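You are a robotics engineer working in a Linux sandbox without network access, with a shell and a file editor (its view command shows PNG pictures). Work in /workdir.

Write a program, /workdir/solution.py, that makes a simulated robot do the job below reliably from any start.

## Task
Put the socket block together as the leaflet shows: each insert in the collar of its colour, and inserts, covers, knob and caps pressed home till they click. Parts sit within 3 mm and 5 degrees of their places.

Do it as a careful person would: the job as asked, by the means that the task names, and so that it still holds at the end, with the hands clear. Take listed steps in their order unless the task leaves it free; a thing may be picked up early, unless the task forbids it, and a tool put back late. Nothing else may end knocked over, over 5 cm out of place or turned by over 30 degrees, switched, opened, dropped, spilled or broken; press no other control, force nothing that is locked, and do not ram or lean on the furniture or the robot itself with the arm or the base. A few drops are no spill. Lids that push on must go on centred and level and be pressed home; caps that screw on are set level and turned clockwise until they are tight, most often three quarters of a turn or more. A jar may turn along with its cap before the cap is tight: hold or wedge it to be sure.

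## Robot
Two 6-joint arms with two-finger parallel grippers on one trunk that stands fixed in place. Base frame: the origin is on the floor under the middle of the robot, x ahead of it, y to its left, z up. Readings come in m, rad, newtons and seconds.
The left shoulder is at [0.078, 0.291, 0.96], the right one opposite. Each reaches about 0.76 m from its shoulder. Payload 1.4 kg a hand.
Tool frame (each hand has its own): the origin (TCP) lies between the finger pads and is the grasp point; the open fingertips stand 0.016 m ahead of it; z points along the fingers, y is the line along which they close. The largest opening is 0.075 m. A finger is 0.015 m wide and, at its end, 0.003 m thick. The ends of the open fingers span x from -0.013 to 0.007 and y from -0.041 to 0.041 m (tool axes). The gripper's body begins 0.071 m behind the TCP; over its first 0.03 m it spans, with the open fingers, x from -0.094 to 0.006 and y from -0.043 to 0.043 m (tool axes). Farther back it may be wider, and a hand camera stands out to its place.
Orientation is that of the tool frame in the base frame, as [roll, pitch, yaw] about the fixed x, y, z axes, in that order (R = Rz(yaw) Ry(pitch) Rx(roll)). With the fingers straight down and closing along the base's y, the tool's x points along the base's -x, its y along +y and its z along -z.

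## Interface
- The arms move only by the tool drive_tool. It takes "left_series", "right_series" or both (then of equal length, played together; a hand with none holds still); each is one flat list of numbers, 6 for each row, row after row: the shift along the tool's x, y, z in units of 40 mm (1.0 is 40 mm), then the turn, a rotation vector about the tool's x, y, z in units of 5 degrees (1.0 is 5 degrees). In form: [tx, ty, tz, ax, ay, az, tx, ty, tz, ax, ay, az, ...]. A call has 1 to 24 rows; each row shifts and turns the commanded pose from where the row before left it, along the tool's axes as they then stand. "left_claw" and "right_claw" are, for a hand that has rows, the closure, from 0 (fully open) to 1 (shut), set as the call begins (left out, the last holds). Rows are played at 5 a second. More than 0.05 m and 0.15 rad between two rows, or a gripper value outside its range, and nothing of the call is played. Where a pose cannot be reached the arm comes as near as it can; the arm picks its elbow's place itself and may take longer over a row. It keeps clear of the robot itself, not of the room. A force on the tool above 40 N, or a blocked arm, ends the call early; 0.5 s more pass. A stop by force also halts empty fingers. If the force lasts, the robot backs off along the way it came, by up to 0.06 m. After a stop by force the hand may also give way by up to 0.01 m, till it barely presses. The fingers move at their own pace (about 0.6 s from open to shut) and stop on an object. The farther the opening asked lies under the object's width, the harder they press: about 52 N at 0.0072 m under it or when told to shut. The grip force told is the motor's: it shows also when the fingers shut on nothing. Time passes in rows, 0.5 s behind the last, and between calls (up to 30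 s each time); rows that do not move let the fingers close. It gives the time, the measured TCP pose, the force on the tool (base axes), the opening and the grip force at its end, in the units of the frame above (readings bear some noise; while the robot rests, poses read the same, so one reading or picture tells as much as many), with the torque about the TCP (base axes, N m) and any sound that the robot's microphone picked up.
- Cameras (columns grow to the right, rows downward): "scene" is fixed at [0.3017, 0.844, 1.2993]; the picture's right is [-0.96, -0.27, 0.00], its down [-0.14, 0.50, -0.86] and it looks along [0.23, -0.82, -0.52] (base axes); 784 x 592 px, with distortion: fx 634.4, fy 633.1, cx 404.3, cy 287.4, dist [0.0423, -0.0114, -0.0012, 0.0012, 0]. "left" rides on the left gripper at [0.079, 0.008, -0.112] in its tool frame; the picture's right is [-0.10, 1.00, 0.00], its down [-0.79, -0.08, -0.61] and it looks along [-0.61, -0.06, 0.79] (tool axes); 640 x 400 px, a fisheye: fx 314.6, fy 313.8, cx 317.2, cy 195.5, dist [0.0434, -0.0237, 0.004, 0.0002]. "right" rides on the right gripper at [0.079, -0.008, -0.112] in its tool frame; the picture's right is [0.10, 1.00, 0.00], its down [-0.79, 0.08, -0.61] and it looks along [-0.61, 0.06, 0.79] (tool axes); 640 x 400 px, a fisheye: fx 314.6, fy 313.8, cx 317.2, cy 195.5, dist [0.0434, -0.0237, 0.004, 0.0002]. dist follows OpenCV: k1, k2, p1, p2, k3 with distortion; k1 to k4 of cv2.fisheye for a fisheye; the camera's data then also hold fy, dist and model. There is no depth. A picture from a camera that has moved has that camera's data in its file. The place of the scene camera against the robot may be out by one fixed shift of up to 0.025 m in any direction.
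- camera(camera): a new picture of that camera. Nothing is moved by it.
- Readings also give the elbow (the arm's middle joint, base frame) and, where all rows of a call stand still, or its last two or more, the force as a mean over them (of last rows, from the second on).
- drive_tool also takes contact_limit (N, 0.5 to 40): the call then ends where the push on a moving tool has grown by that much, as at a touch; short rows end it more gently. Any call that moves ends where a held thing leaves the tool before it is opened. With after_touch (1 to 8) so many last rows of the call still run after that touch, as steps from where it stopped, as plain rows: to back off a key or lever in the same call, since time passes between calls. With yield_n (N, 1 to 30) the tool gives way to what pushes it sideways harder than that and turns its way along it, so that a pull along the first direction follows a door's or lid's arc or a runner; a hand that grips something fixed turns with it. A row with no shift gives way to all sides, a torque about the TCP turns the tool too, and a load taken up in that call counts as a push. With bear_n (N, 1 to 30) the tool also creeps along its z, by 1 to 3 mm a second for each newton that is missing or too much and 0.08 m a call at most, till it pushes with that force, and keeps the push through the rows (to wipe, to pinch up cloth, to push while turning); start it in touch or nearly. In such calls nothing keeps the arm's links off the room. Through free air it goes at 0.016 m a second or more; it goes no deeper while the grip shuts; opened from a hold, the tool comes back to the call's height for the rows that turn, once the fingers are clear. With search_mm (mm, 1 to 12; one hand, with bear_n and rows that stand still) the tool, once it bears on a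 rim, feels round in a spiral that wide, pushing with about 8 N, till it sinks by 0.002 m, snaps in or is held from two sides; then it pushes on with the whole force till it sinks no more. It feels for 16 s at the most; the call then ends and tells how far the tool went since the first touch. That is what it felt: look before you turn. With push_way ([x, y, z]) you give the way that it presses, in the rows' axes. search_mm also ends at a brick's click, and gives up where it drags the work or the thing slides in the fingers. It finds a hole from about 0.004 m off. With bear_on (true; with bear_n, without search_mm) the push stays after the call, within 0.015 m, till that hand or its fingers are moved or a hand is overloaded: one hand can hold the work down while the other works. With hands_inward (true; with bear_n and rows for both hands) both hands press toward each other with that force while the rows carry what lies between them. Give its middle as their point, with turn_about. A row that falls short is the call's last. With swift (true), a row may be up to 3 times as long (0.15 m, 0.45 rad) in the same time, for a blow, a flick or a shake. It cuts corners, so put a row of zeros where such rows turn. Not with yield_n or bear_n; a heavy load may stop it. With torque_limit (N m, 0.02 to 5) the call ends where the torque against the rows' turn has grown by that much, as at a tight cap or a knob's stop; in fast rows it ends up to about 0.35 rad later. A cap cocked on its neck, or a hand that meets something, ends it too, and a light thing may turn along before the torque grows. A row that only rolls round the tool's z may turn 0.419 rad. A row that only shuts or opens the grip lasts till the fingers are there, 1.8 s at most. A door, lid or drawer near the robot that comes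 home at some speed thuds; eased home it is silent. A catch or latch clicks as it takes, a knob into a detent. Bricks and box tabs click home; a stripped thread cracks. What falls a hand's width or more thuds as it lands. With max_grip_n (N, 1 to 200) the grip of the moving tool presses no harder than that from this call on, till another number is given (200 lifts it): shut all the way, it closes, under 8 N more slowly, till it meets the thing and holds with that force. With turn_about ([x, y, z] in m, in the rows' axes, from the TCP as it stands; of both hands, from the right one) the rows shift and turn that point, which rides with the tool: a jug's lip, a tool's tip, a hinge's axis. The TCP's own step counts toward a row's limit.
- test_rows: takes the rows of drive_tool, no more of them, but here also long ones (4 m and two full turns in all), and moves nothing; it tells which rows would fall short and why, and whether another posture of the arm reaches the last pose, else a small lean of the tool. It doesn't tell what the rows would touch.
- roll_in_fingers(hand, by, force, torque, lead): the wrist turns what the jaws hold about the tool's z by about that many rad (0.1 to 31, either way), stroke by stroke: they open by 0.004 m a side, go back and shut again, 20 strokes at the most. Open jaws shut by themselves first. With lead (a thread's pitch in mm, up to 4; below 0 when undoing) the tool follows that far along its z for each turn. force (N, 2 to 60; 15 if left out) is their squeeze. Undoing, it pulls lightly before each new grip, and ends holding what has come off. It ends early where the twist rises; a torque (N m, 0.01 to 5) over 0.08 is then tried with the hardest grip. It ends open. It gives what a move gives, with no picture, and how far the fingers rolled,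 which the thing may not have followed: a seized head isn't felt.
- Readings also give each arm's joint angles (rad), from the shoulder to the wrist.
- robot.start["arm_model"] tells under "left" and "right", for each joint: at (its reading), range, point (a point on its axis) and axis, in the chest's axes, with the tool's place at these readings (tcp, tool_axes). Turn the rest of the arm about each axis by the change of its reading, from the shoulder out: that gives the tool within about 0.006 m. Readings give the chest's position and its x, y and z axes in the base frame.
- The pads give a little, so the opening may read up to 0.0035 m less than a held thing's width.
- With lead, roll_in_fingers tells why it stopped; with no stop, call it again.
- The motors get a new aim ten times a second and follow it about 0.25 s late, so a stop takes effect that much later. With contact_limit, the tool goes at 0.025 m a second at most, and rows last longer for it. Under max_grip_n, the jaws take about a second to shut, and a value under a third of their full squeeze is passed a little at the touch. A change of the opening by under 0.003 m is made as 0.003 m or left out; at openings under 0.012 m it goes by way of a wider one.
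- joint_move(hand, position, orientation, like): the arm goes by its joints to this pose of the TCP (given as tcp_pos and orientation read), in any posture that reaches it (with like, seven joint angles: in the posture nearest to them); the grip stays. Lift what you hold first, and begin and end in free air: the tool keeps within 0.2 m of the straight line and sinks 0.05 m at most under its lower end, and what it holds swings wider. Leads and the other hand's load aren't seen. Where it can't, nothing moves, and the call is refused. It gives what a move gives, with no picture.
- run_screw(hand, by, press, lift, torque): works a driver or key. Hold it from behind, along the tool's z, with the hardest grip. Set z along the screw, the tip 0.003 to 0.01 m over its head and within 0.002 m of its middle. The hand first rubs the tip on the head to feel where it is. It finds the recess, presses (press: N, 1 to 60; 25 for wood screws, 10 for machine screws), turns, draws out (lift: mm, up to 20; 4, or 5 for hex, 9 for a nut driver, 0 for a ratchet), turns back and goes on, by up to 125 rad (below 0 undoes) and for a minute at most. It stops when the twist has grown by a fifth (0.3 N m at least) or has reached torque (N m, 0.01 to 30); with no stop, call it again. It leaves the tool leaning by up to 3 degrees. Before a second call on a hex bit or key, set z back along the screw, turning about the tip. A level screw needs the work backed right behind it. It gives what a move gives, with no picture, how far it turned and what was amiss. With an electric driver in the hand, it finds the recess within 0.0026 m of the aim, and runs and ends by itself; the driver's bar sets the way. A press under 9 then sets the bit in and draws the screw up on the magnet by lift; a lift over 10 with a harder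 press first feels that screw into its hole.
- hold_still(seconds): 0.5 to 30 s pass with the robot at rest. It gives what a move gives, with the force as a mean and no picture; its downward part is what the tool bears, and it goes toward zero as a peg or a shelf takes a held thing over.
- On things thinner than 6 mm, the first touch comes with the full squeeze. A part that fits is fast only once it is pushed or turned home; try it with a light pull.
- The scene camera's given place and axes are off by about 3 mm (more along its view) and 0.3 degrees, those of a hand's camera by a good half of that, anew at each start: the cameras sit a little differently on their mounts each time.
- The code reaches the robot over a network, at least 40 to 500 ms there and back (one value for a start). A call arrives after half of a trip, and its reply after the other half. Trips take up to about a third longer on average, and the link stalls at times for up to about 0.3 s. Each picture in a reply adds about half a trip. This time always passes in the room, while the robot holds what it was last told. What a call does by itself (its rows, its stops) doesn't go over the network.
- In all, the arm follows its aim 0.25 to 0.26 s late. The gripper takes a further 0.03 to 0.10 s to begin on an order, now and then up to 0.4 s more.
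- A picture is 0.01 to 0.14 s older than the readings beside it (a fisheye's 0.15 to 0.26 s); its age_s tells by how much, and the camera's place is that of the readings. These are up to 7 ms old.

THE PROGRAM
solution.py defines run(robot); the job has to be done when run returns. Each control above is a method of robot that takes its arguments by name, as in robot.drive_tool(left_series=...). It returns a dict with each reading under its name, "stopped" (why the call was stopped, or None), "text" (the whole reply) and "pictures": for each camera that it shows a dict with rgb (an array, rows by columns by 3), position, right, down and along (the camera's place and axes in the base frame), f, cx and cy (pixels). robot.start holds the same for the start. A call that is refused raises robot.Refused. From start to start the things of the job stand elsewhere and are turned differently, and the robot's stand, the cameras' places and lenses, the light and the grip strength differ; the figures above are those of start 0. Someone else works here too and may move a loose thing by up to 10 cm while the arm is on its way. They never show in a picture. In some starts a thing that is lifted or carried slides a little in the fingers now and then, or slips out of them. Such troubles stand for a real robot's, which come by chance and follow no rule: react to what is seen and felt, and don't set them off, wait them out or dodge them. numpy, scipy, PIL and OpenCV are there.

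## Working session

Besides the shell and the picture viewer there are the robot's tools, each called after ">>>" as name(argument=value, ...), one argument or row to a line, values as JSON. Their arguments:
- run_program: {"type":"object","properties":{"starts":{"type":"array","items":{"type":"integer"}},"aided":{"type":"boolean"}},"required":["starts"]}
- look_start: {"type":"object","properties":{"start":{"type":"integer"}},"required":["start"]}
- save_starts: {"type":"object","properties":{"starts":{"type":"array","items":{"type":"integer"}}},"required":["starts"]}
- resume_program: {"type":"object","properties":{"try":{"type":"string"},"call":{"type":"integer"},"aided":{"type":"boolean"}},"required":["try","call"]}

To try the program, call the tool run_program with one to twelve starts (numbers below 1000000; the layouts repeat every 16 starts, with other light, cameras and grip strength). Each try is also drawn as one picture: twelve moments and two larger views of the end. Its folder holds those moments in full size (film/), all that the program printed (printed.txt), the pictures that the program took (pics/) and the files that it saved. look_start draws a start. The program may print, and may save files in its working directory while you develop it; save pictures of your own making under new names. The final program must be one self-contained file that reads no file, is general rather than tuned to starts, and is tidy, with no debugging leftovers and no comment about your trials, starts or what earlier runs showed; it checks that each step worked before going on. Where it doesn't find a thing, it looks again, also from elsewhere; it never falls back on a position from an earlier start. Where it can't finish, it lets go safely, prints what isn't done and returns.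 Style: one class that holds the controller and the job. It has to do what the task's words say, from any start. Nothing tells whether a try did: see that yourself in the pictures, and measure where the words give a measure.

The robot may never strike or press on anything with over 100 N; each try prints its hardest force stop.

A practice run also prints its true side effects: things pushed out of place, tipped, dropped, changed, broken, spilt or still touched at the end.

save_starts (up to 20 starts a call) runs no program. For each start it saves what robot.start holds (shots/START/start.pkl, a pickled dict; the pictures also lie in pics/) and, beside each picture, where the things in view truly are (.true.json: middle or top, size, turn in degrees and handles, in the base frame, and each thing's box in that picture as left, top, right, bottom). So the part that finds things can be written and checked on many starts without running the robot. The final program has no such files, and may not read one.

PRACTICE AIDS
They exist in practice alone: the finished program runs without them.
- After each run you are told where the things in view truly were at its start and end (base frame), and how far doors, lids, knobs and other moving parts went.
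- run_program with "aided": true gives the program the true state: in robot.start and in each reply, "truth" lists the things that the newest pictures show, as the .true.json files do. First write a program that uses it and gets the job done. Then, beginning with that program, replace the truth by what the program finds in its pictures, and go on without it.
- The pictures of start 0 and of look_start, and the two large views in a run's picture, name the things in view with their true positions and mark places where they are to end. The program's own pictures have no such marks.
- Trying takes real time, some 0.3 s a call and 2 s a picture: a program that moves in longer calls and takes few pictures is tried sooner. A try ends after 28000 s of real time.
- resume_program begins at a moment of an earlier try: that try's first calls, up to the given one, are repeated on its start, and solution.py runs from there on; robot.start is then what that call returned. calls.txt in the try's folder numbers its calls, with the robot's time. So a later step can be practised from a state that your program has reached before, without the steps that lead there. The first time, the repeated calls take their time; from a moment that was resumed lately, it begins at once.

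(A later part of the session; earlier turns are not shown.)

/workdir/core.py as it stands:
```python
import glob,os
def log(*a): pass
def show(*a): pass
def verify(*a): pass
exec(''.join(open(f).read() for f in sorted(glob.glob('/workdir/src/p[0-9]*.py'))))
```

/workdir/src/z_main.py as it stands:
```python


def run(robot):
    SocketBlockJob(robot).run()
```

```bash
cd /workdir && cat build.sh && wc -l src/*.py && ./build.sh dev && cat par.sh && cat t27.py && cat t34.py
```

```text
#!/bin/bash
# build.sh dev [checkpoint.pkl nparts] | build.sh final
cd /workdir
if [ "$1" = final ]; then cat src/p[0-9]*.py src/z_main.py | grep -v '#D$' > solution.py
else cat src/p[0-9]*.py src/dev_base.py > solution.py; [ -n "$2" ] && echo "RESUME='$(realpath $2)'; RESUME_PARTS=${3:-10}" >> solution.py; fi
python3 -m py_compile solution.py
   66 src/dev_base.py
   68 src/p0_head.py
  113 src/p1_shape.py
   73 src/p1b_parts.py
  189 src/p2_view.py
  162 src/p3_find.py
  157 src/p4_arm.py
  114 src/p5_plan.py
  167 src/p60_job.py
  283 src/p65_see.py
  296 src/p70_work.py
    4 src/z_main.py
 1692 total
#!/bin/bash
export OMP_NUM_THREADS=1 OPENBLAS_NUM_THREADS=1
(python3 $1 $(seq 16 23) > /tmp/a.txt 2>&1 &  python3 $1 $(seq 24 31) > /tmp/b.txt 2>&1; wait); cat /tmp/a.txt /tmp/b.txt
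from fake import *
def tilt(p): return np.degrees(np.arccos(np.clip(p[2,2],-1,1)))
def judge(p,P,T):
    m=centre(p,P); c=[t for t in T if t['name']==TN.get(p.name,p.name)]; t=min(c,key=lambda t:np.linalg.norm(m-t['centre'])); d=np.linalg.norm(m-t['centre'])
    dy=(np.degrees(np.arctan2(P[1,0],P[0,0]))-t['yaw']+90)%180-90
    if p.name=='timer cover': dy=(dy+45)%90-45
    bad=d>.012 or abs(tilt(P)-t['tilt'])>10 or (len(p.turns)<4 and t['tilt']<40 and abs(dy)>12)
    return bad,f"d{d*1000:.0f} t{tilt(P):.0f}:{t['tilt']} y{dy:.0f}"
if __name__=='__main__':
  for n in map(int,sys.argv[1:]):
    J,V,T=caljob(n); V=[v for v in V if v.tag=='survey']; t1=time.time(); J.finds=[]
    J.find_parts(V,J.parts); o=[]
    for p in J.parts:
        if p.pose is None: o.append(f'[{p.name} MISSING]'); continue
        bad,s=judge(p,p.pose,T); o.append(f'[{p.name} {p.found.score:.2f} {s}]' if bad else f'{p.found.score:.2f}')
    print(n,*o,round(time.time()-t1),flush=True)
    pickle.dump([p.pose for p in J.parts],open(f'v/parts{n}.pkl','wb'))
from t27 import *
import core
def tl(p): return round(np.degrees(np.arccos(np.clip(p[2,2],-1,1))))
for n in map(int,sys.argv[1:]):
    J,V,T=caljob(n); P=pickle.load(open(f'v/parts{n}.pkl','rb')); t0=time.time(); o=[]
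    for p,q in zip(J.parts,P): p.pose=q
    if P[0] is None: J.parts[0].pose=tpose([t for t in T if t['name']=='socket insert'][0])
    for p in J.parts:
        s=f'{p.name[:2]}{p.name[-3:]}({tl(p.pose)})'
        try:
            for k in range(5):
                arm,take,w,fit_=J.choose_grip(p); a=180-tl(p.pose@take); arm.hold=inv(take); arm.fitting=fit_; arm.opening=arm.width=w; p.taken_from=p.pose; p.pose=None
                seat,goal=J.choose_goal(arm,p); s+=f' {arm.name[0]}{a}>{180-tl(goal@inv(arm.hold))}'
                if seat is not None: break
                p.pose=goal
            else: s+=' LOOP'
            p.seat=seat if seat is not None else J.free_seats(p)[0]
            ways = np.array([p.seat @ pose((0, 0, p.press[0] + 3 * MM), hand_turn(h, l)) @ pose(-TIP) for h in (0, 90, 180, 270) for l in range(10, 61, 5)])
            c=np.array([hand_costs(a,J.box.pose@ways,p.press[1],J.crates(p)) for a in J.arms]); s+=f' p{10+5*(c.argmin()%11)}' if c.min()<50 else ' NOPRESS'
        except RuntimeError as e: s+=' FAIL'; p.seat=J.free_seats(p)[0]
        p.done=True; p.pose=None; o.append(s)
    print(n,' | '.join(o),round(time.time()-t0),flush=True)
```

```bash
cd /workdir && cat src/p0_head.py src/p1_shape.py src/p1b_parts.py
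```

```text
"""Puts the socket block together: inserts, frame, covers, knob and caps, in the leaflet's order."""
import itertools
from types import SimpleNamespace as Record

import cv2
import numpy as np
from scipy.optimize import least_squares
from scipy.sparse import csr_matrix
from scipy.spatial import ConvexHull
from scipy.spatial.transform import Rotation

MM = 0.001
DEG = np.pi / 180
EX, EY, EZ = np.eye(3)
HANDS = ("left", "right")


# ---------------------------------------------------------------- poses (4 x 4 matrices)

def unit(v):
    return v / (np.linalg.norm(v, axis=-1, keepdims=True) + 1e-12)


def rot(vector):
    return cv2.Rodrigues(np.asarray(vector, float))[0]


def rotvec(matrix):
    return Rotation.from_matrix(matrix[:3, :3]).as_rotvec()


def pose(place=(0, 0, 0), turn=np.eye(3)):
    out = np.eye(4)
    out[:3, :3], out[:3, 3] = turn, place
    return out


def spin(axis, degrees):
    return pose(turn=rot(axis * degrees * DEG))


def inv(p):
    return pose(-p[:3, :3].T @ p[:3, 3], p[:3, :3].T)


def inv_each(poses):
    return np.linalg.inv(poses)


def carry(p, points):
    """The points, given in the frame of pose p (or of a stack of poses), in the outer frame."""
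    return points @ np.swapaxes(p[..., :3, :3], -1, -2) + p[..., None, :3, 3]


def moved(p, shift):
    return pose(p[:3, 3] + shift, p[:3, :3])


def gap(a, b):
    """Distance and angle between two poses."""
    cosine = (np.sum(a[:3, :3] * b[:3, :3]) - 1) / 2
    return np.linalg.norm(a[:3, 3] - b[:3, 3]), np.arccos(np.clip(cosine, -1, 1))


def swing(a, b):
    """The smallest rotation that takes direction a to direction b."""
    axis = np.cross(a, b)
    return rot(unit(axis) * np.arctan2(np.linalg.norm(axis), a @ b))


# ---------------------------------------------------------------- shapes (drawn in mm)

PLAIN, RED, BLUE, DARK, WHITE, BRASS, GREY, BROWN = range(8)
# The way in RGB in which each paint stands out from what is around it.
TONES = np.array([[0, 0, 0], [.82, -.55, -.27], [-.75, 0, .75], [-.58, -.58, -.58], [0, 0, 0],
                  [.5, .3, -.8], [0, 0, 0], [.7, 0, -.7]], np.float32)


def oblong(length, width, z, x=0.0, y=0.0, corner=0.0):
    """Outline of a level rectangle, anticlockwise, with its corners rounded."""
    points = []
    for k, (sx, sy) in enumerate([(1, 1), (-1, 1), (-1, -1), (1, -1)]):
        for a in np.pi / 2 * (k + (np.linspace(0, 1, 3) if corner else np.zeros(1))):
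            points.append([x + sx * (length / 2 - corner) + corner * np.cos(a),
                           y + sy * (width / 2 - corner) + corner * np.sin(a), z])
    return np.array(points) * MM


def circle(diameter, z, x=0.0, y=0.0, sides=24):
    a = np.arange(sides) * 2 * np.pi / sides
    radius = diameter / 2 / np.cos(np.pi / sides) ** 0.7
    return np.c_[x + radius * np.cos(a), y + radius * np.sin(a), np.full(sides, z)] * MM


def hull_planes(*outlines):
    """The convex solid round the points, as rows (normal, offset) that are negative inside."""
    return np.unique(np.round(ConvexHull(np.vstack(outlines)).equations, 5), axis=0)


def edge(a, b, face1, face2, paint, outward=None):
    return "edge", np.r_[a, b, face1, face2, unit(face1 + face2) if outward is None else outward, paint]


def dots(points, face, paint):
    return [("spot", np.r_[p, face, paint]) for p in points]


def solid(*outlines):
    return [("solid", np.vstack(outlines))]


def walls(outlines, paint, foot=-EZ, crown=EZ, hole=False):
    """The edges of the walls through a stack of outlines. `foot` and `crown` are the faces that they end at, if any."""
    normals = [unit(np.cross(np.roll(low, -1, 0) - low, high - low)) * (-1 if hole else 1)
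               for low, high in zip(outlines, outlines[1:])]
    out = []
    for i in range(len(outlines[0])):
        j = (i + 1) % len(outlines[0])
        faces = [foot] + [normal[i] for normal in normals] + [crown]
        out += [edge(outline[i], outline[j], under, over, paint)
                for outline, under, over in zip(outlines, faces, faces[1:]) if under is not None and over is not None]
        out += [edge(low[j], high[j], normal[i], normal[j], paint)
                for low, high, normal in zip(outlines, outlines[1:], normals)
                if not hole and np.linalg.norm(high[j] - low[j]) > 4.5 * MM]
    return out


def block(outlines, paint, foot=-EZ, crown=EZ):
    """A convex solid through a stack of outlines, with spots of its paint on the ends and on the tallest wall."""
    out = solid(*outlines) + walls(outlines, paint, foot, crown)
    for outline, face in [(outlines[-1], EZ)] + [(outlines[0], -EZ)] * int(foot is not None and foot[2] < 0):
        corners = outline[len(outline) // 8::len(outline) // 4]
        ring = np.vstack([corners, (corners + np.roll(corners, 1, 0)) / 2]) - outline.mean(0)
        out += dots(outline.mean(0) + 0.8 * ring, face, paint)
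    low, high = max(zip(outlines, outlines[1:]), key=lambda pair: pair[1][0, 2] - pair[0][0, 2])
    middle = (low + high) / 2
    for i, (a, b) in enumerate(zip(middle, np.roll(middle, -1, 0))):
        shares = (0.2, 0.5, 0.8) if np.linalg.norm(b - a) > 10 * MM else (0.5,) * (i % 2 == 0 and len(low) > 12)
        out += dots([a + s * (b - a) for s in shares], unit(np.cross(b - a, high[i] - low[i])), paint)
    return out


def bevelled(length, width, low, high, under=0.0, over=0.0, corner=0.0):
    """The outlines of a slab, or of a disc if no width is given, with its lower and upper rims bevelled."""
    levels = [(under, low)] * int(under > 0) + [(0, low + under), (0, high - over)] + [(over, high)] * int(over > 0)
    if width is None:
        return [circle(length - 2 * cut, z, sides=24 if length > 10 else 12) for cut, z in levels]
    return [oblong(length - 2 * cut, width - 2 * cut, z, corner=corner and max(corner - cut, 0.2)) for cut, z in levels]


def mark(outline, face, paint):
    """A patch of paint, or a hole, on a face."""
    out = []
    for a, b in zip(outline, np.roll(outline, -1, 0)):
        side = unit(np.cross(b - a, face))
        out.append(edge(a, b, face, face, paint, side * np.sign(side @ (a - outline.mean(0)))))
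    return out


def shifted(pieces, shift):
    moves = {"edge": np.r_[shift, shift, np.zeros(10)], "spot": np.r_[shift, np.zeros(4)], "solid": shift}
    return [(kind, data + moves[kind]) for kind, data in pieces]


def make_shape(step, pieces):
    """A rigid thing as edge samples to match (`step` mm apart), spots of known paint and convex solids."""
    rows = []
    for line in (data for kind, data in pieces if kind == "edge"):
        a, b = line[:3], line[3:6]
        count = max(1, int(round(np.linalg.norm(b - a) / (step * MM))))
        rows += [np.r_[a + (k + 0.5) / count * (b - a), unit(b - a), line[6:]] for k in range(count)]
    rows = np.array(rows)
    spots = np.array([data for kind, data in pieces if kind == "spot" and data[6] == rows[0, 15]])
    solids = [data for kind, data in pieces if kind == "solid"]
    at, along, face1, face2, outward = np.split(rows[:, :15], 5, axis=1)
    bend = np.sum(face1 * face2, 1)
    low, high = np.vstack(solids).min(0), np.vstack(solids).max(0)
    return Record(at=at, along=along, face1=face1, face2=face2, outward=outward, paint=rows[:, 15].astype(int),
                  flat=bend > 0.9999, sharp=bend < 0.75, spot_at=spots[:, :3], spot_face=spots[:, 3:6],
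                  solids=[hull_planes(s) for s in solids], bounds=np.c_[np.vstack([np.eye(3), -np.eye(3)]), np.r_[-high, low]],
                  extents=[(s.min(0), s.max(0)) for s in solids], points=np.vstack(solids), middle=(low + high) / 2, half=(high - low) / 2)


PITCH, HOLE_X, BOX_TOP, COLLAR_TOP = 71.0, 129.0, 47.0, 51.0
COLLAR_PAINTS = (RED, DARK, BLUE)


def box_pieces(length=289.4, width=88.0, top=BOX_TOP, collar=51.7, inner=(46.5, 40.7), hole=18.0, flange=8.1,
               label=(45.8, 11.6, 33.8), hole_x=HOLE_X):
    out = block(bevelled(length, width, flange, top, corner=6), GREY, None) + block(bevelled(320, 104, 0, flange), GREY, None)
    for x, paint in zip((-PITCH, 0, PITCH), COLLAR_PAINTS):
        outer = [oblong(collar, collar, z, x) for z in (top, COLLAR_TOP)]
        out += solid(*outer) + walls(outer, paint, EZ)
        out += walls([oblong(*inner, z, x) for z in (top, COLLAR_TOP)], PLAIN, None, hole=True)
        out += mark(oblong(label[0], label[1], -width / 2, x, label[2])[:, [0, 2, 1]], -EY, paint)
    return out + [p for x in (-hole_x, hole_x) for p in mark(circle(hole, top, x, sides=12), EZ, DARK)]


def board_pieces():
    out = block(bevelled(500, 280, 0, 12), BROWN, None)
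    for y in (-92, -23.5, 47.5, 116):
        out += solid(*[oblong(60, 8, z, -208, y) for z in (12, 22)])
    for y in (-25, 45):
        out += solid(*[circle(26, z, 215, y, 12) for z in (12, 23)])
    return out


def insert_pieces(paint, body=(46.0, 40.0, 31.0), head=(38.0, 30.0), under=1.5, over=1.75, pad=(6.2, 10.2, 10.0), top=43.0):
    out = block(bevelled(*body[:2], 0, body[2], under), paint) + block(bevelled(*head, body[2], top, 0, over), paint, EZ)
    return out + [p for x in (-pad[2], pad[2]) for p in mark(oblong(*pad[:2], top, x), EZ, BRASS)]


def frame_pieces(window=53.0, low=0.6, high=6.4):
    out = walls(bevelled(222, 80, low, high, corner=5), WHITE)
    for x in (-PITCH, 0, PITCH):
        out += walls([oblong(window, window, z, x) for z in (low, high)], WHITE, hole=True)
    bars = [(218, 13.5, 0, y) for y in (-33.25, 33.25)] + [(18, 53, x, 0) for x in (-35.5, 35.5)]
    for length, width, x, y in bars + [(13.5, 53, x, 0) for x in (-104.25, 104.25)]:
        out += solid(oblong(length, width, low, x, y), oblong(length, width, high, x, y))
        for z, face in ((low, -EZ), (high, EZ)):
            out += dots(np.array([[x + k * (length - 13) / 2, y + k * (width - 13) / 2, z] for k in (-.8, 0, .8)]) * MM,
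                        face, WHITE)
    return out


def cover_base(height, crown=None):
    """A cover's rounded lower part, with the recess for an insert's head in its underside."""
    return block(bevelled(56, 56, 0, height, corner=2.6), WHITE, crown=crown) + mark(oblong(38.6, 30.6, 0), -EZ, DARK)


def switch_cover_pieces():
    return cover_base(8) + block(bevelled(56, 56, 8, 16, 0, 1.5), WHITE, None) + mark(oblong(14, 4, 16), EZ, RED)


def socket_cover_pieces(height=20.5, floor=10.4):
    out = [p for p in cover_base(height, EZ) if p[0] != "solid"] + solid(*bevelled(56, 56, 0, floor, corner=2.6))
    for length, width, x, y in [(54, 8.5, 0, -23.7), (54, 8.5, 0, 23.7), (8.5, 54, -23.7, 0), (8.5, 54, 23.7, 0)]:
        out += solid(oblong(length, width, floor, x, y), oblong(length, width, height, x, y))
    out += mark(circle(38.5, height), EZ, PLAIN)
    return out + [p for x in (-9.5, 9.5) for p in mark(circle(4.5, floor, x, sides=8), EZ, DARK)]


def timer_cover_pieces(height=14.1):
    out = cover_base(8) + block(bevelled(56, 56, 8, height), WHITE, None)
    out += block(bevelled(5.7, None, height, 24, 0, 1.2), BRASS, EZ)
    return out + [p for k in range(12) for p in mark(carry(spin(EZ, 30 * k), oblong(4.6, 1.9, height, 21)), EZ, BLUE)]


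def knob_pieces(diameter=27.25, height=16.45, over=0.0, hole=8.0):
    return block(bevelled(diameter, None, 0, height, 0, over), BLUE) + mark(circle(hole, 0, sides=12), -EZ, DARK)


def cap_pieces(head=23.9, stem=17.6, neck=10.0, height=22.0, under=1.5, over=2.0):
    return block(bevelled(head, None, neck, height, 0, over), DARK) + block(bevelled(stem, None, 0, neck, under), DARK)
```

```bash
cd /workdir && cat src/p2_view.py src/p3_find.py
```

```text
# ---------------------------------------------------------------- matching shapes in a hand camera's picture

def ray_hits(solids, points, eye, grow=0.0):
    """Whether a solid lies between each point and the eye, and whether one lies behind the point."""
    before = np.zeros(points.shape[:-1], bool)
    behind = before.copy()
    for planes in solids:
        here = points @ planes[:, :3].T + planes[:, 3] - grow
        slope = eye @ planes[:, :3].T + planes[:, 3] - grow - here
        cut = -here / np.where(np.abs(slope) < 1e-9, 1e-9, slope)
        enter = np.where(slope <= -1e-9, cut, -np.inf).max(-1)
        leave = np.where(slope > -1e-9, cut, np.inf).min(-1)
        before |= np.maximum(enter, 0) < np.minimum(leave, 1)
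        behind |= enter < np.minimum(leave, 0)
    return before, behind


def placed(solids, p, grow=0.0):
    """Convex solids carried into the outer frame by pose p."""
    return [(planes - [0, 0, 0, grow]) @ inv(p) for planes in solids]


def camera_pose(picture):
    axes = np.array([picture[k] for k in ("right", "down", "along")], float).T
    return pose(picture["position"], Rotation.from_matrix(axes).as_matrix())


def make_view(picture, **facts):
    raw = picture["rgb"].astype(np.float32)
    fine = cv2.GaussianBlur(raw, (0, 0), 0.8)
    return Record(rgb=picture["rgb"], fine=fine, soft=cv2.GaussianBlur(raw, (0, 0), 1.5),
                  dist=np.array(picture["dist"], float), level=float(np.median(fine[:200])) + 4,
                  focal=np.array([picture["f"], picture["fy"]]), centre=np.array([picture["cx"], picture["cy"]]),
                  grain=max(0.5, 2.2 * float(np.median(np.abs(np.diff(fine[:150], axis=1))))), **facts)


def mount_view(view, camera, screens=()):
    """Gives a view the pose of its camera, and the solids that stand in its way."""
    view.eye, view.axes, view.screens = camera[:3, 3], camera[:3, :3], list(screens)
    return view


def bent(view, angle):
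    k, square = view.dist, angle * angle
    return angle * (1 + square * (k[0] + square * (k[1] + square * (k[2] + square * k[3]))))


def pixels(view, points):
    local = (points - view.eye) @ view.axes
    off = np.hypot(local[..., 0], local[..., 1]) + 1e-12
    angle = np.minimum(np.arctan2(off, local[..., 2]), 1.5)
    return local[..., :2] * (bent(view, angle) / off)[..., None] * view.focal + view.centre


def in_picture(view, where, margin=4):
    size = np.array(view.rgb.shape[1::-1])
    return ((where > margin) & (where < size - margin)).all(-1) & (np.linalg.norm(where - view.centre, axis=-1) < 345)


def sample(image, where):
    flat = where.reshape(-1, 2).astype(np.float32)
    grid = np.resize(flat, (len(flat) // 512 + 1, 512, 2))
    values = cv2.remap(image, grid, None, cv2.INTER_LINEAR, borderMode=cv2.BORDER_REPLICATE)
    return values.reshape(grid.shape[0] * 512, -1)[:len(flat)].reshape(*where.shape[:-1], -1)


def turned(poses, h, vectors):
    return np.einsum("nij,nj->ni", poses[h, :3, :3], vectors)


def eye_in(view, poses):
    return np.einsum("hji,hj->hi", poses[:, :3, :3], view.eye - poses[:, :3, 3])


def showing_edges(view, shape, poses, screens=()):
    """The edge samples that show at each pose: pose index, sample index, and whether the paint ends there."""
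    eye = eye_in(view, poses)
    sight = unit(eye[:, None] - shape.at)
    one, two = np.sum(sight * shape.face1, -1), np.sum(sight * shape.face2, -1)
    border = (one > 0) != (two > 0)
    shows = border | shape.sharp & (np.minimum(one, two) > 0.1) | shape.flat & (one > 0.12)
    h, i = np.nonzero(shows & (np.abs(np.sum(sight * shape.along, -1)) < 0.97))
    hidden, backed = ray_hits(shape.solids, shape.at[i], eye[h], -0.25 * MM)
    points = turned(poses, h, shape.at[i]) + poses[h, :3, 3]
    hidden |= ray_hits(view.screens + list(screens), points, view.eye)[0]
    keep = ~hidden & in_picture(view, pixels(view, points))
    painted = shape.flat[i] | border[h, i] & (~backed | (shape.paint[i] != shape.paint[0]))
    return h[keep], i[keep], painted[keep]


def match_edges(view, shape, poses, h, i, painted, reach):
    """Seeks each sample's edge up to `reach` pixels to its sides: how far off it is, and how sure."""
    points = turned(poses, h, shape.at[i]) + poses[h, :3, 3]
    along = turned(poses, h, shape.along[i])
    across = unit(np.cross(points - view.eye, along))
    across *= np.where(np.sum(across * turned(poses, h, shape.outward[i]), 1) < 0, -1, 1)[:, None]
    here = pixels(view, points)
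    way = (pixels(view, points + 0.1 * MM * across) - here) / (0.1 * MM)
    lag = 2 if reach > 4 else 4
    steps = np.arange(-reach - 1, reach + 1.01, 2 / lag)
    line = here[:, None] + steps[:, None] * unit(way)[:, None]
    if reach > 4:
        colour = sample(view.soft, line)
    else:
        side = unit(pixels(view, points + 0.1 * MM * along) - here)[:, None]
        colour = sum(sample(view.fine, line + k * side) for k in (-2, 0, 2)) / 3
    fall = colour[:, :-lag] - colour[:, lag:]
    agree = np.einsum("nsc,nc->ns", fall, TONES[shape.paint[i]] * painted[:, None])
    size = np.sqrt(np.einsum("nsc,nsc->ns", fall, fall))
    size = np.maximum(size + 1.5 * np.minimum(agree, 0), 0) + np.maximum(agree, 0)
    size /= 2 * view.grain + 0.04 * colour.mean((1, 2))[:, None]
    steps = steps[lag // 2 + 1:-lag // 2 - 1]
    left, mid, right = size[:, :-2], size[:, 1:-1], size[:, 2:]
    sure = np.where((mid >= left) & (mid > right), mid * mid / (mid * mid + 2.0), 0)
    sure *= (mid / (size.max(1, keepdims=True) + 1e-6)) ** 0.35
    best = np.arange(len(h)), np.argmax(sure * np.exp(-0.5 * (steps / (0.6 * reach)) ** 2), 1)
    between = (right[best] - left[best]) / (2 * mid[best] - left[best] - right[best] + 1e-6)
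    return points, across * np.linalg.norm(way, axis=1)[:, None], steps[best[1]] + np.clip(between, -1, 1) / lag, sure[best]


def matches(views, shape, poses, reach, screens):
    """For all edge samples that show: pose and sample index, paint flag, place, pixels per metre across, offset, trust."""
    showing = [(view, showing_edges(view, shape, poses, screens)) for view in views]
    found = [edges + match_edges(view, shape, poses, *edges, reach) for view, edges in showing if len(edges[0])]
    return [np.concatenate(column) for column in zip(*found)]


def ties(shift, turn):
    """Weights that hold a fit to a guess, from how far (m, rad; per axis) that may be out."""
    return np.diag(1 / np.r_[np.ones(3) * shift, np.ones(3) * turn] ** 2)


def fit(views, shape, poses, reaches=(8, 6, 4, 3, 2, 2), tie=ties(10 * MM, 15 * DEG), screens=(), anchor=None):
    """Moves each pose till the shape's edges lie on those of the picture; it is tied to the anchor, or else to its start."""
    poses = np.array(poses, float).reshape(-1, 4, 4)
    first = poses.copy() if anchor is None else np.broadcast_to(anchor, poses.shape)
    for reach in reaches:
        found = matches(views, shape, poses, reach, screens)
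        if not found:
            break
        h, _, _, points, across, off, sure = found
        pivots = carry(poses, shape.middle[None])[:, 0]
        rows = np.c_[across, np.cross(points - pivots[h], across)]
        drift = np.c_[pivots - carry(first, shape.middle[None])[:, 0],
                      Rotation.from_matrix(poses[:, :3, :3] @ np.swapaxes(first[:, :3, :3], 1, 2)).as_rotvec()]
        member = csr_matrix((np.ones(len(h)), (h, np.arange(len(h)))), shape=(len(poses), len(h)))
        step, spread = np.zeros((len(poses), 6)), 0.25 * reach
        for width in (3, 1.5, 1):
            rest = (off - np.sum(rows * step[h], 1)) / (width * spread)
            weighted = rows * (sure / (1 + rest ** 2) ** 2 / (2 * spread) ** 2)[:, None]
            normal = (member @ (weighted[:, :, None] * rows[:, None]).reshape(-1, 36)).reshape(-1, 6, 6) + tie
            step = np.linalg.solve(normal, (member @ (weighted * off[:, None]) - drift @ tie)[..., None])[..., 0]
        poses[:, :3, :3] = Rotation.from_rotvec(step[:, 3:]).as_matrix() @ poses[:, :3, :3]
        poses[:, :3, 3] = pivots + step[:, :3] - poses[:, :3, :3] @ shape.middle
    return poses


def support(views, shape, poses, screens=(), tight=1.0):
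    """For each pose, the share of its showing edges that the picture bears out, and how many show."""
    poses = np.array(poses, float).reshape(-1, 4, 4)
    found = matches(views, shape, poses, 3, screens)
    if not found:
        return np.zeros((2, len(poses)))
    h, i, painted, _, _, off, sure = found
    weight = np.where(painted, 1.0 + shape.flat[i], 0.5)
    total = np.bincount(h, weight, len(poses))
    borne = np.bincount(h, weight * sure * np.exp(-0.5 * (off / tight) ** 2), len(poses))
    return borne / (total + 2), total


def scatter(view, guess, count, spread):
    """A guess, and others like it that are out by some `spread` degrees as the camera sees them."""
    turns = Rotation.from_rotvec(np.random.default_rng(count).normal(0, spread * DEG, (count, 3))).as_matrix()
    return np.array([guess] + [pose(view.eye, turn) @ pose(-view.eye) @ guess for turn in turns])


def merit(view, shape, poses, screens=()):
    """For each pose, by how many edge samples the picture bears it out better than chance would."""
    shares, counts = support([view], shape, poses, screens)
    return counts * (shares - 0.3)


def best_fit(view, thing, guesses, tie=ties(15 * MM, 6 * DEG), screens=(), reaches=(12, 8, 6, 4, 3), anchor=None):
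    """The pose that the picture bears out best, starting from these guesses, and how well it does."""
    poses = fit([view], thing.rough, guesses, reaches, tie, screens, anchor)
    best = fit([view], thing.shape, poses[merit(view, thing.rough, poses, screens).argmax()], (3, 2, 2, 2), tie, screens, anchor)
    return best[0], support([view], thing.shape, best, screens)[0][0]


# ---------------------------------------------------------------- finding things by their paint

TABLE_TOP, BOARD_THICK = 0.74, 0.012
CELL = 3 * MM
FIELD = np.stack(np.meshgrid(np.arange(0.16, 0.78, CELL), np.arange(-0.54, 0.58, CELL), [TABLE_TOP]), -1)[:, :, 0]


def paint_shares(view, colours):
    """How well each colour passes for each of the paints, from 0 to 1."""
    r, g, b = np.moveaxis(np.log(colours + 4), -1, 0)
    light, tint = np.log((colours.mean(-1) + 4) / view.level), np.abs(r - b - 0.1)
    margins = [1 + 0 * r, np.minimum(r - g, r - 2 * g + b) - 0.25, b - r - 0.2, np.minimum(-0.25 * light - 0.08, 0.45 - tint),
               np.minimum(0.4 * light - 0.1, 0.25 - tint), g - b - 0.2, np.minimum(light + 0.9, 0.3 - tint),
               np.minimum(r - b - 0.38, 0.55 - r + g)]
    return 0.5 + 0.5 * np.tanh(np.stack(margins, -1) / 0.12)


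def in_sight(view, points, screens=()):
    return in_picture(view, pixels(view, points)) & ~ray_hits(view.screens + list(screens), points, view.eye)[0]


def overhead(views, surface, screens=()):
    """A map of the paints on a surface over the field, as the views show it on average."""
    total, weights = 0, 0.1
    for view in views:
        shows = cv2.resize(in_sight(view, surface[::3, ::3], screens).astype(np.float32), surface.shape[1::-1]) > 0.99
        weight = (shows * np.minimum(0.35 / np.linalg.norm(surface - view.eye, axis=-1), 1) ** 3)[..., None]
        total, weights = total + weight * paint_shares(view, sample(view.soft, pixels(view, surface))), weights + weight
    usual = np.median((total / weights)[weights[..., 0] > 0.3], axis=0) if np.max(weights) > 0.3 else 0
    return ((total + 0.1 * usual) / weights).astype(np.float32)


def likely_places(paints, shape, count, allowed=True):
    """The cells of a map where a patch of the shape's paint has about its outline, best first, each with its yaw."""
    radius = np.linalg.norm(shape.half[:2])
    smear = 0.3 * shape.half[2]
    reach = np.arange(-int(radius / CELL) - 8, int(radius / CELL) + 9) * CELL
    cells = np.stack(np.meshgrid(reach, reach, [-0.01]), -1)[:, :, 0]
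    inner, between, outer = (ray_hits(shape.solids, cells, 100 * EZ, grow)[0] for grow in (smear, 2 * smear, 2 * smear + 9 * MM))
    ring = outer & ~between
    stencil = (inner / inner.sum() - ring / max(ring.sum(), inner.sum())).astype(np.float32)
    yaws = np.arange(0, 180, min(0.012 / radius / DEG, 30))
    turns = [cv2.getRotationMatrix2D((len(reach) // 2,) * 2, -yaw, 1) for yaw in yaws]
    fits = np.array([cv2.filter2D(paints[..., shape.paint[0]], -1, cv2.warpAffine(stencil, turn, stencil.shape))
                     for turn in turns])
    best = fits.max(0) * allowed
    places = []
    while len(places) < count and best.max() > 0.06:
        cell = np.unravel_index(best.argmax(), best.shape)
        places.append((cell, yaws[fits[:, cell[0], cell[1]].argmax()]))
        best[np.linalg.norm(FIELD - FIELD[cell], axis=-1) < max(radius, 0.025)] = 0
    return places


def box_guesses(view):
    """Poses of the box that put its red and blue collars on patches of those colours."""
    surface = FIELD + (BOARD_THICK + COLLAR_TOP * MM) * EZ
    paints, patches = overhead([view], surface), []
    for paint in (RED, BLUE):
        stats = cv2.connectedComponentsWithStats((paints[..., paint] > 0.3).astype(np.uint8))[2][1:]
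        patches.append([surface[y + high // 2, x + wide // 2] for x, y, wide, high, area in stats if area > 10])
    return [pose((red + blue) / 2, swing(EX, unit(blue - red))) @ pose(-COLLAR_TOP * MM * EZ)
            for red, blue in itertools.product(*patches) if abs(np.linalg.norm(blue - red) - 2 * PITCH * MM) < 0.025]


def paint_match(view, shape, poses, screens=()):
    """For each pose, how well the picture has the shape's paint at its spots."""
    eye = eye_in(view, poses)
    h, i = np.nonzero(np.sum(unit(eye[:, None] - shape.spot_at) * shape.spot_face, -1) > 0.2)
    points = turned(poses, h, shape.spot_at[i]) + poses[h, :3, 3]
    shows = in_sight(view, points, screens) & ~ray_hits(shape.solids, shape.spot_at[i], eye[h], -0.25 * MM)[0]
    shaded = (shape.paint[0] == WHITE) & (turned(poses, h, shape.spot_face[i])[:, 2] < 0.7)
    shares = paint_shares(view, sample(view.fine, pixels(view, points)))
    right = np.where(shaded, shares[:, GREY], shares[:, shape.paint[0]])
    return np.bincount(h, shows * right, len(poses)) / (np.bincount(h, shows, len(poses)) + 0.2)


def evidence(view, thing, shape, poses, screens=()):
    """For each pose, how much of the picture speaks for the thing lying so, and the most that could."""
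    shares, counts = support([view], shape, poses, screens)
    lean = np.max([poses[:, 2, :3] @ rest[2, :3] for rest in thing.rests], axis=0)
    usual = 1 - 0.05 * (1 - poses[:, 2, 2]) - 0.08 * np.minimum((1 - lean) / 0.03, 1)
    return counts * (shares - 0.3) / 0.7 * np.sqrt(paint_match(view, shape, poses, screens)) * usual, counts


def resting(shape, turn, spot):
    """The pose of a shape that lies turned this way with its middle over a spot of the floor."""
    middle = turn[:3, :3] @ shape.middle
    return moved(turn, spot - [middle[0], middle[1], (shape.points @ turn[2, :3]).min()])


def lies(part, spot, yaw):
    """The ways in which a part may lie over a spot."""
    if len(part.rests) == 1:
        return resting(part.shape, spin(EZ, yaw), spot + 0.008 * EZ)[None]
    return np.array([resting(part.shape, spin(EZ, yaw + more) @ rest, spot) for rest in part.rests
                     for more in range(0, 1 if part.round and rest[2, 2] ** 2 > 0.5 else 180, 30)])


def centre(thing, p):
    return p[:3, :3] @ thing.shape.middle + p[:3, 3]


def jostled(shape, poses, count, shift, degrees):
    """Each pose as it is and, `count` in all, shifted and tilted at random about the shape's middle."""
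    out = np.repeat(poses, count, 0)
    noise = np.random.default_rng(len(out)).normal(size=(len(out), 6)) * np.r_[shift, shift, shift / 2, [degrees * DEG] * 3]
    noise[::count] = 0
    middles = carry(out, shape.middle[None])[:, 0] + noise[:, :3]
    out[:, :3, :3] = Rotation.from_rotvec(noise[:, 3:]).as_matrix() @ out[:, :3, :3]
    out[:, :3, 3] = middles - out[:, :3, :3] @ shape.middle
    return out


def search(view, thing, first, screens):
    """The few best poses of a thing in a view, each of another lie, from guesses that may be well out."""
    shape, tie = thing.rough, ties(np.array([15, 15, 4]) * MM, 12 * DEG)
    kept, guesses = np.zeros((0, 4, 4)), jostled(shape, first, 2, 6 * MM, 0)
    for wide in (True, False, False):
        poses = np.vstack([kept, fit([view], shape, guesses, (14, 12, 9, 5, 3) if wide else (8, 5, 3, 3), tie, screens)])
        poses = poses[np.argsort(-evidence(view, thing, shape, poses, screens)[0])]
        kept = []
        while len(poses) and len(kept) < 4:
            kept.append(poses[0])
            alike = np.einsum("hij,tij->ht", poses[:, :3, :3], (poses[0] @ thing.turns)[:, :3, :3]).max(1)
            poses = poses[alike < 1 + 2 * np.cos(25 * DEG)]
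        kept = np.array(kept)
        guesses = jostled(shape, kept, 6, 3 * MM, 9)
        if wide:
            shift = (centre(thing, kept[0]) - centre(thing, first[0])) * [1, 1, 0]
            overturned = [kept[0] @ pose(shape.middle) @ spin(EZ, yaw) @ rest @ pose(-shape.middle)
                          for rest in thing.rests for yaw in (0, 90)]
            guesses = np.vstack([guesses, pose(shift) @ first, overturned])
    return kept


def refit(view, thing, poses, screens):
    """Each of the poses, found elsewhere, as this view shows it best."""
    tie = ties(6 * MM, 4 * DEG)
    tries = fit([view], thing.rough, jostled(thing.rough, poses, 5, 3 * MM, 0), (6, 4, 3), tie, screens)
    best = evidence(view, thing, thing.rough, tries, screens)[0].reshape(len(poses), -1).argmax(1)
    return fit([view], thing.shape, tries[5 * np.arange(len(poses)) + best], (3, 2), tie, screens)


def recognise(views, thing, guesses, screens=()):
    """The pose near the guesses that the nearest views bear out best, with the evidence for it and its score."""
    spots = carry(guesses[0], thing.rough.spot_at)
    worth = np.array([in_sight(view, spots, screens).mean() ** 3 / np.linalg.norm(spots.mean(0) - view.eye) for view in views])
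    chosen = [views[k] for k in np.argsort(-worth)[:3] if worth[k] >= 0.25 * worth.max()]
    poses = np.vstack([search(view, thing, guesses, screens) for view in chosen[:2]])
    fits = np.array([refit(view, thing, poses, screens) for view in chosen])
    gains, counts = np.swapaxes([evidence(view, thing, thing.shape, p, screens) for view, p in zip(chosen, fits)], 0, 1)
    sunk = carry(guesses, thing.shape.points)[..., 2].min() - carry(fits, thing.shape.points)[..., 2].min(-1)
    gains *= 1 - np.clip((sunk - 3 * MM) / 0.02, 0, 0.4)
    k = gains.sum(0).argmax()
    weights = np.maximum(gains[:, k], 1) ** 2
    middle = np.average(carry(fits[:, k], thing.shape.middle[None])[:, 0], 0, weights)
    turn = Rotation.from_matrix(fits[:, k, :3, :3]).mean(weights).as_matrix()
    return Record(pose=pose(middle - turn @ thing.shape.middle, turn), gain=gains[:, k].mean(), eye=chosen[0].eye,
                  score=gains[:, k].sum() / (counts[:, k].sum() + 1))
```

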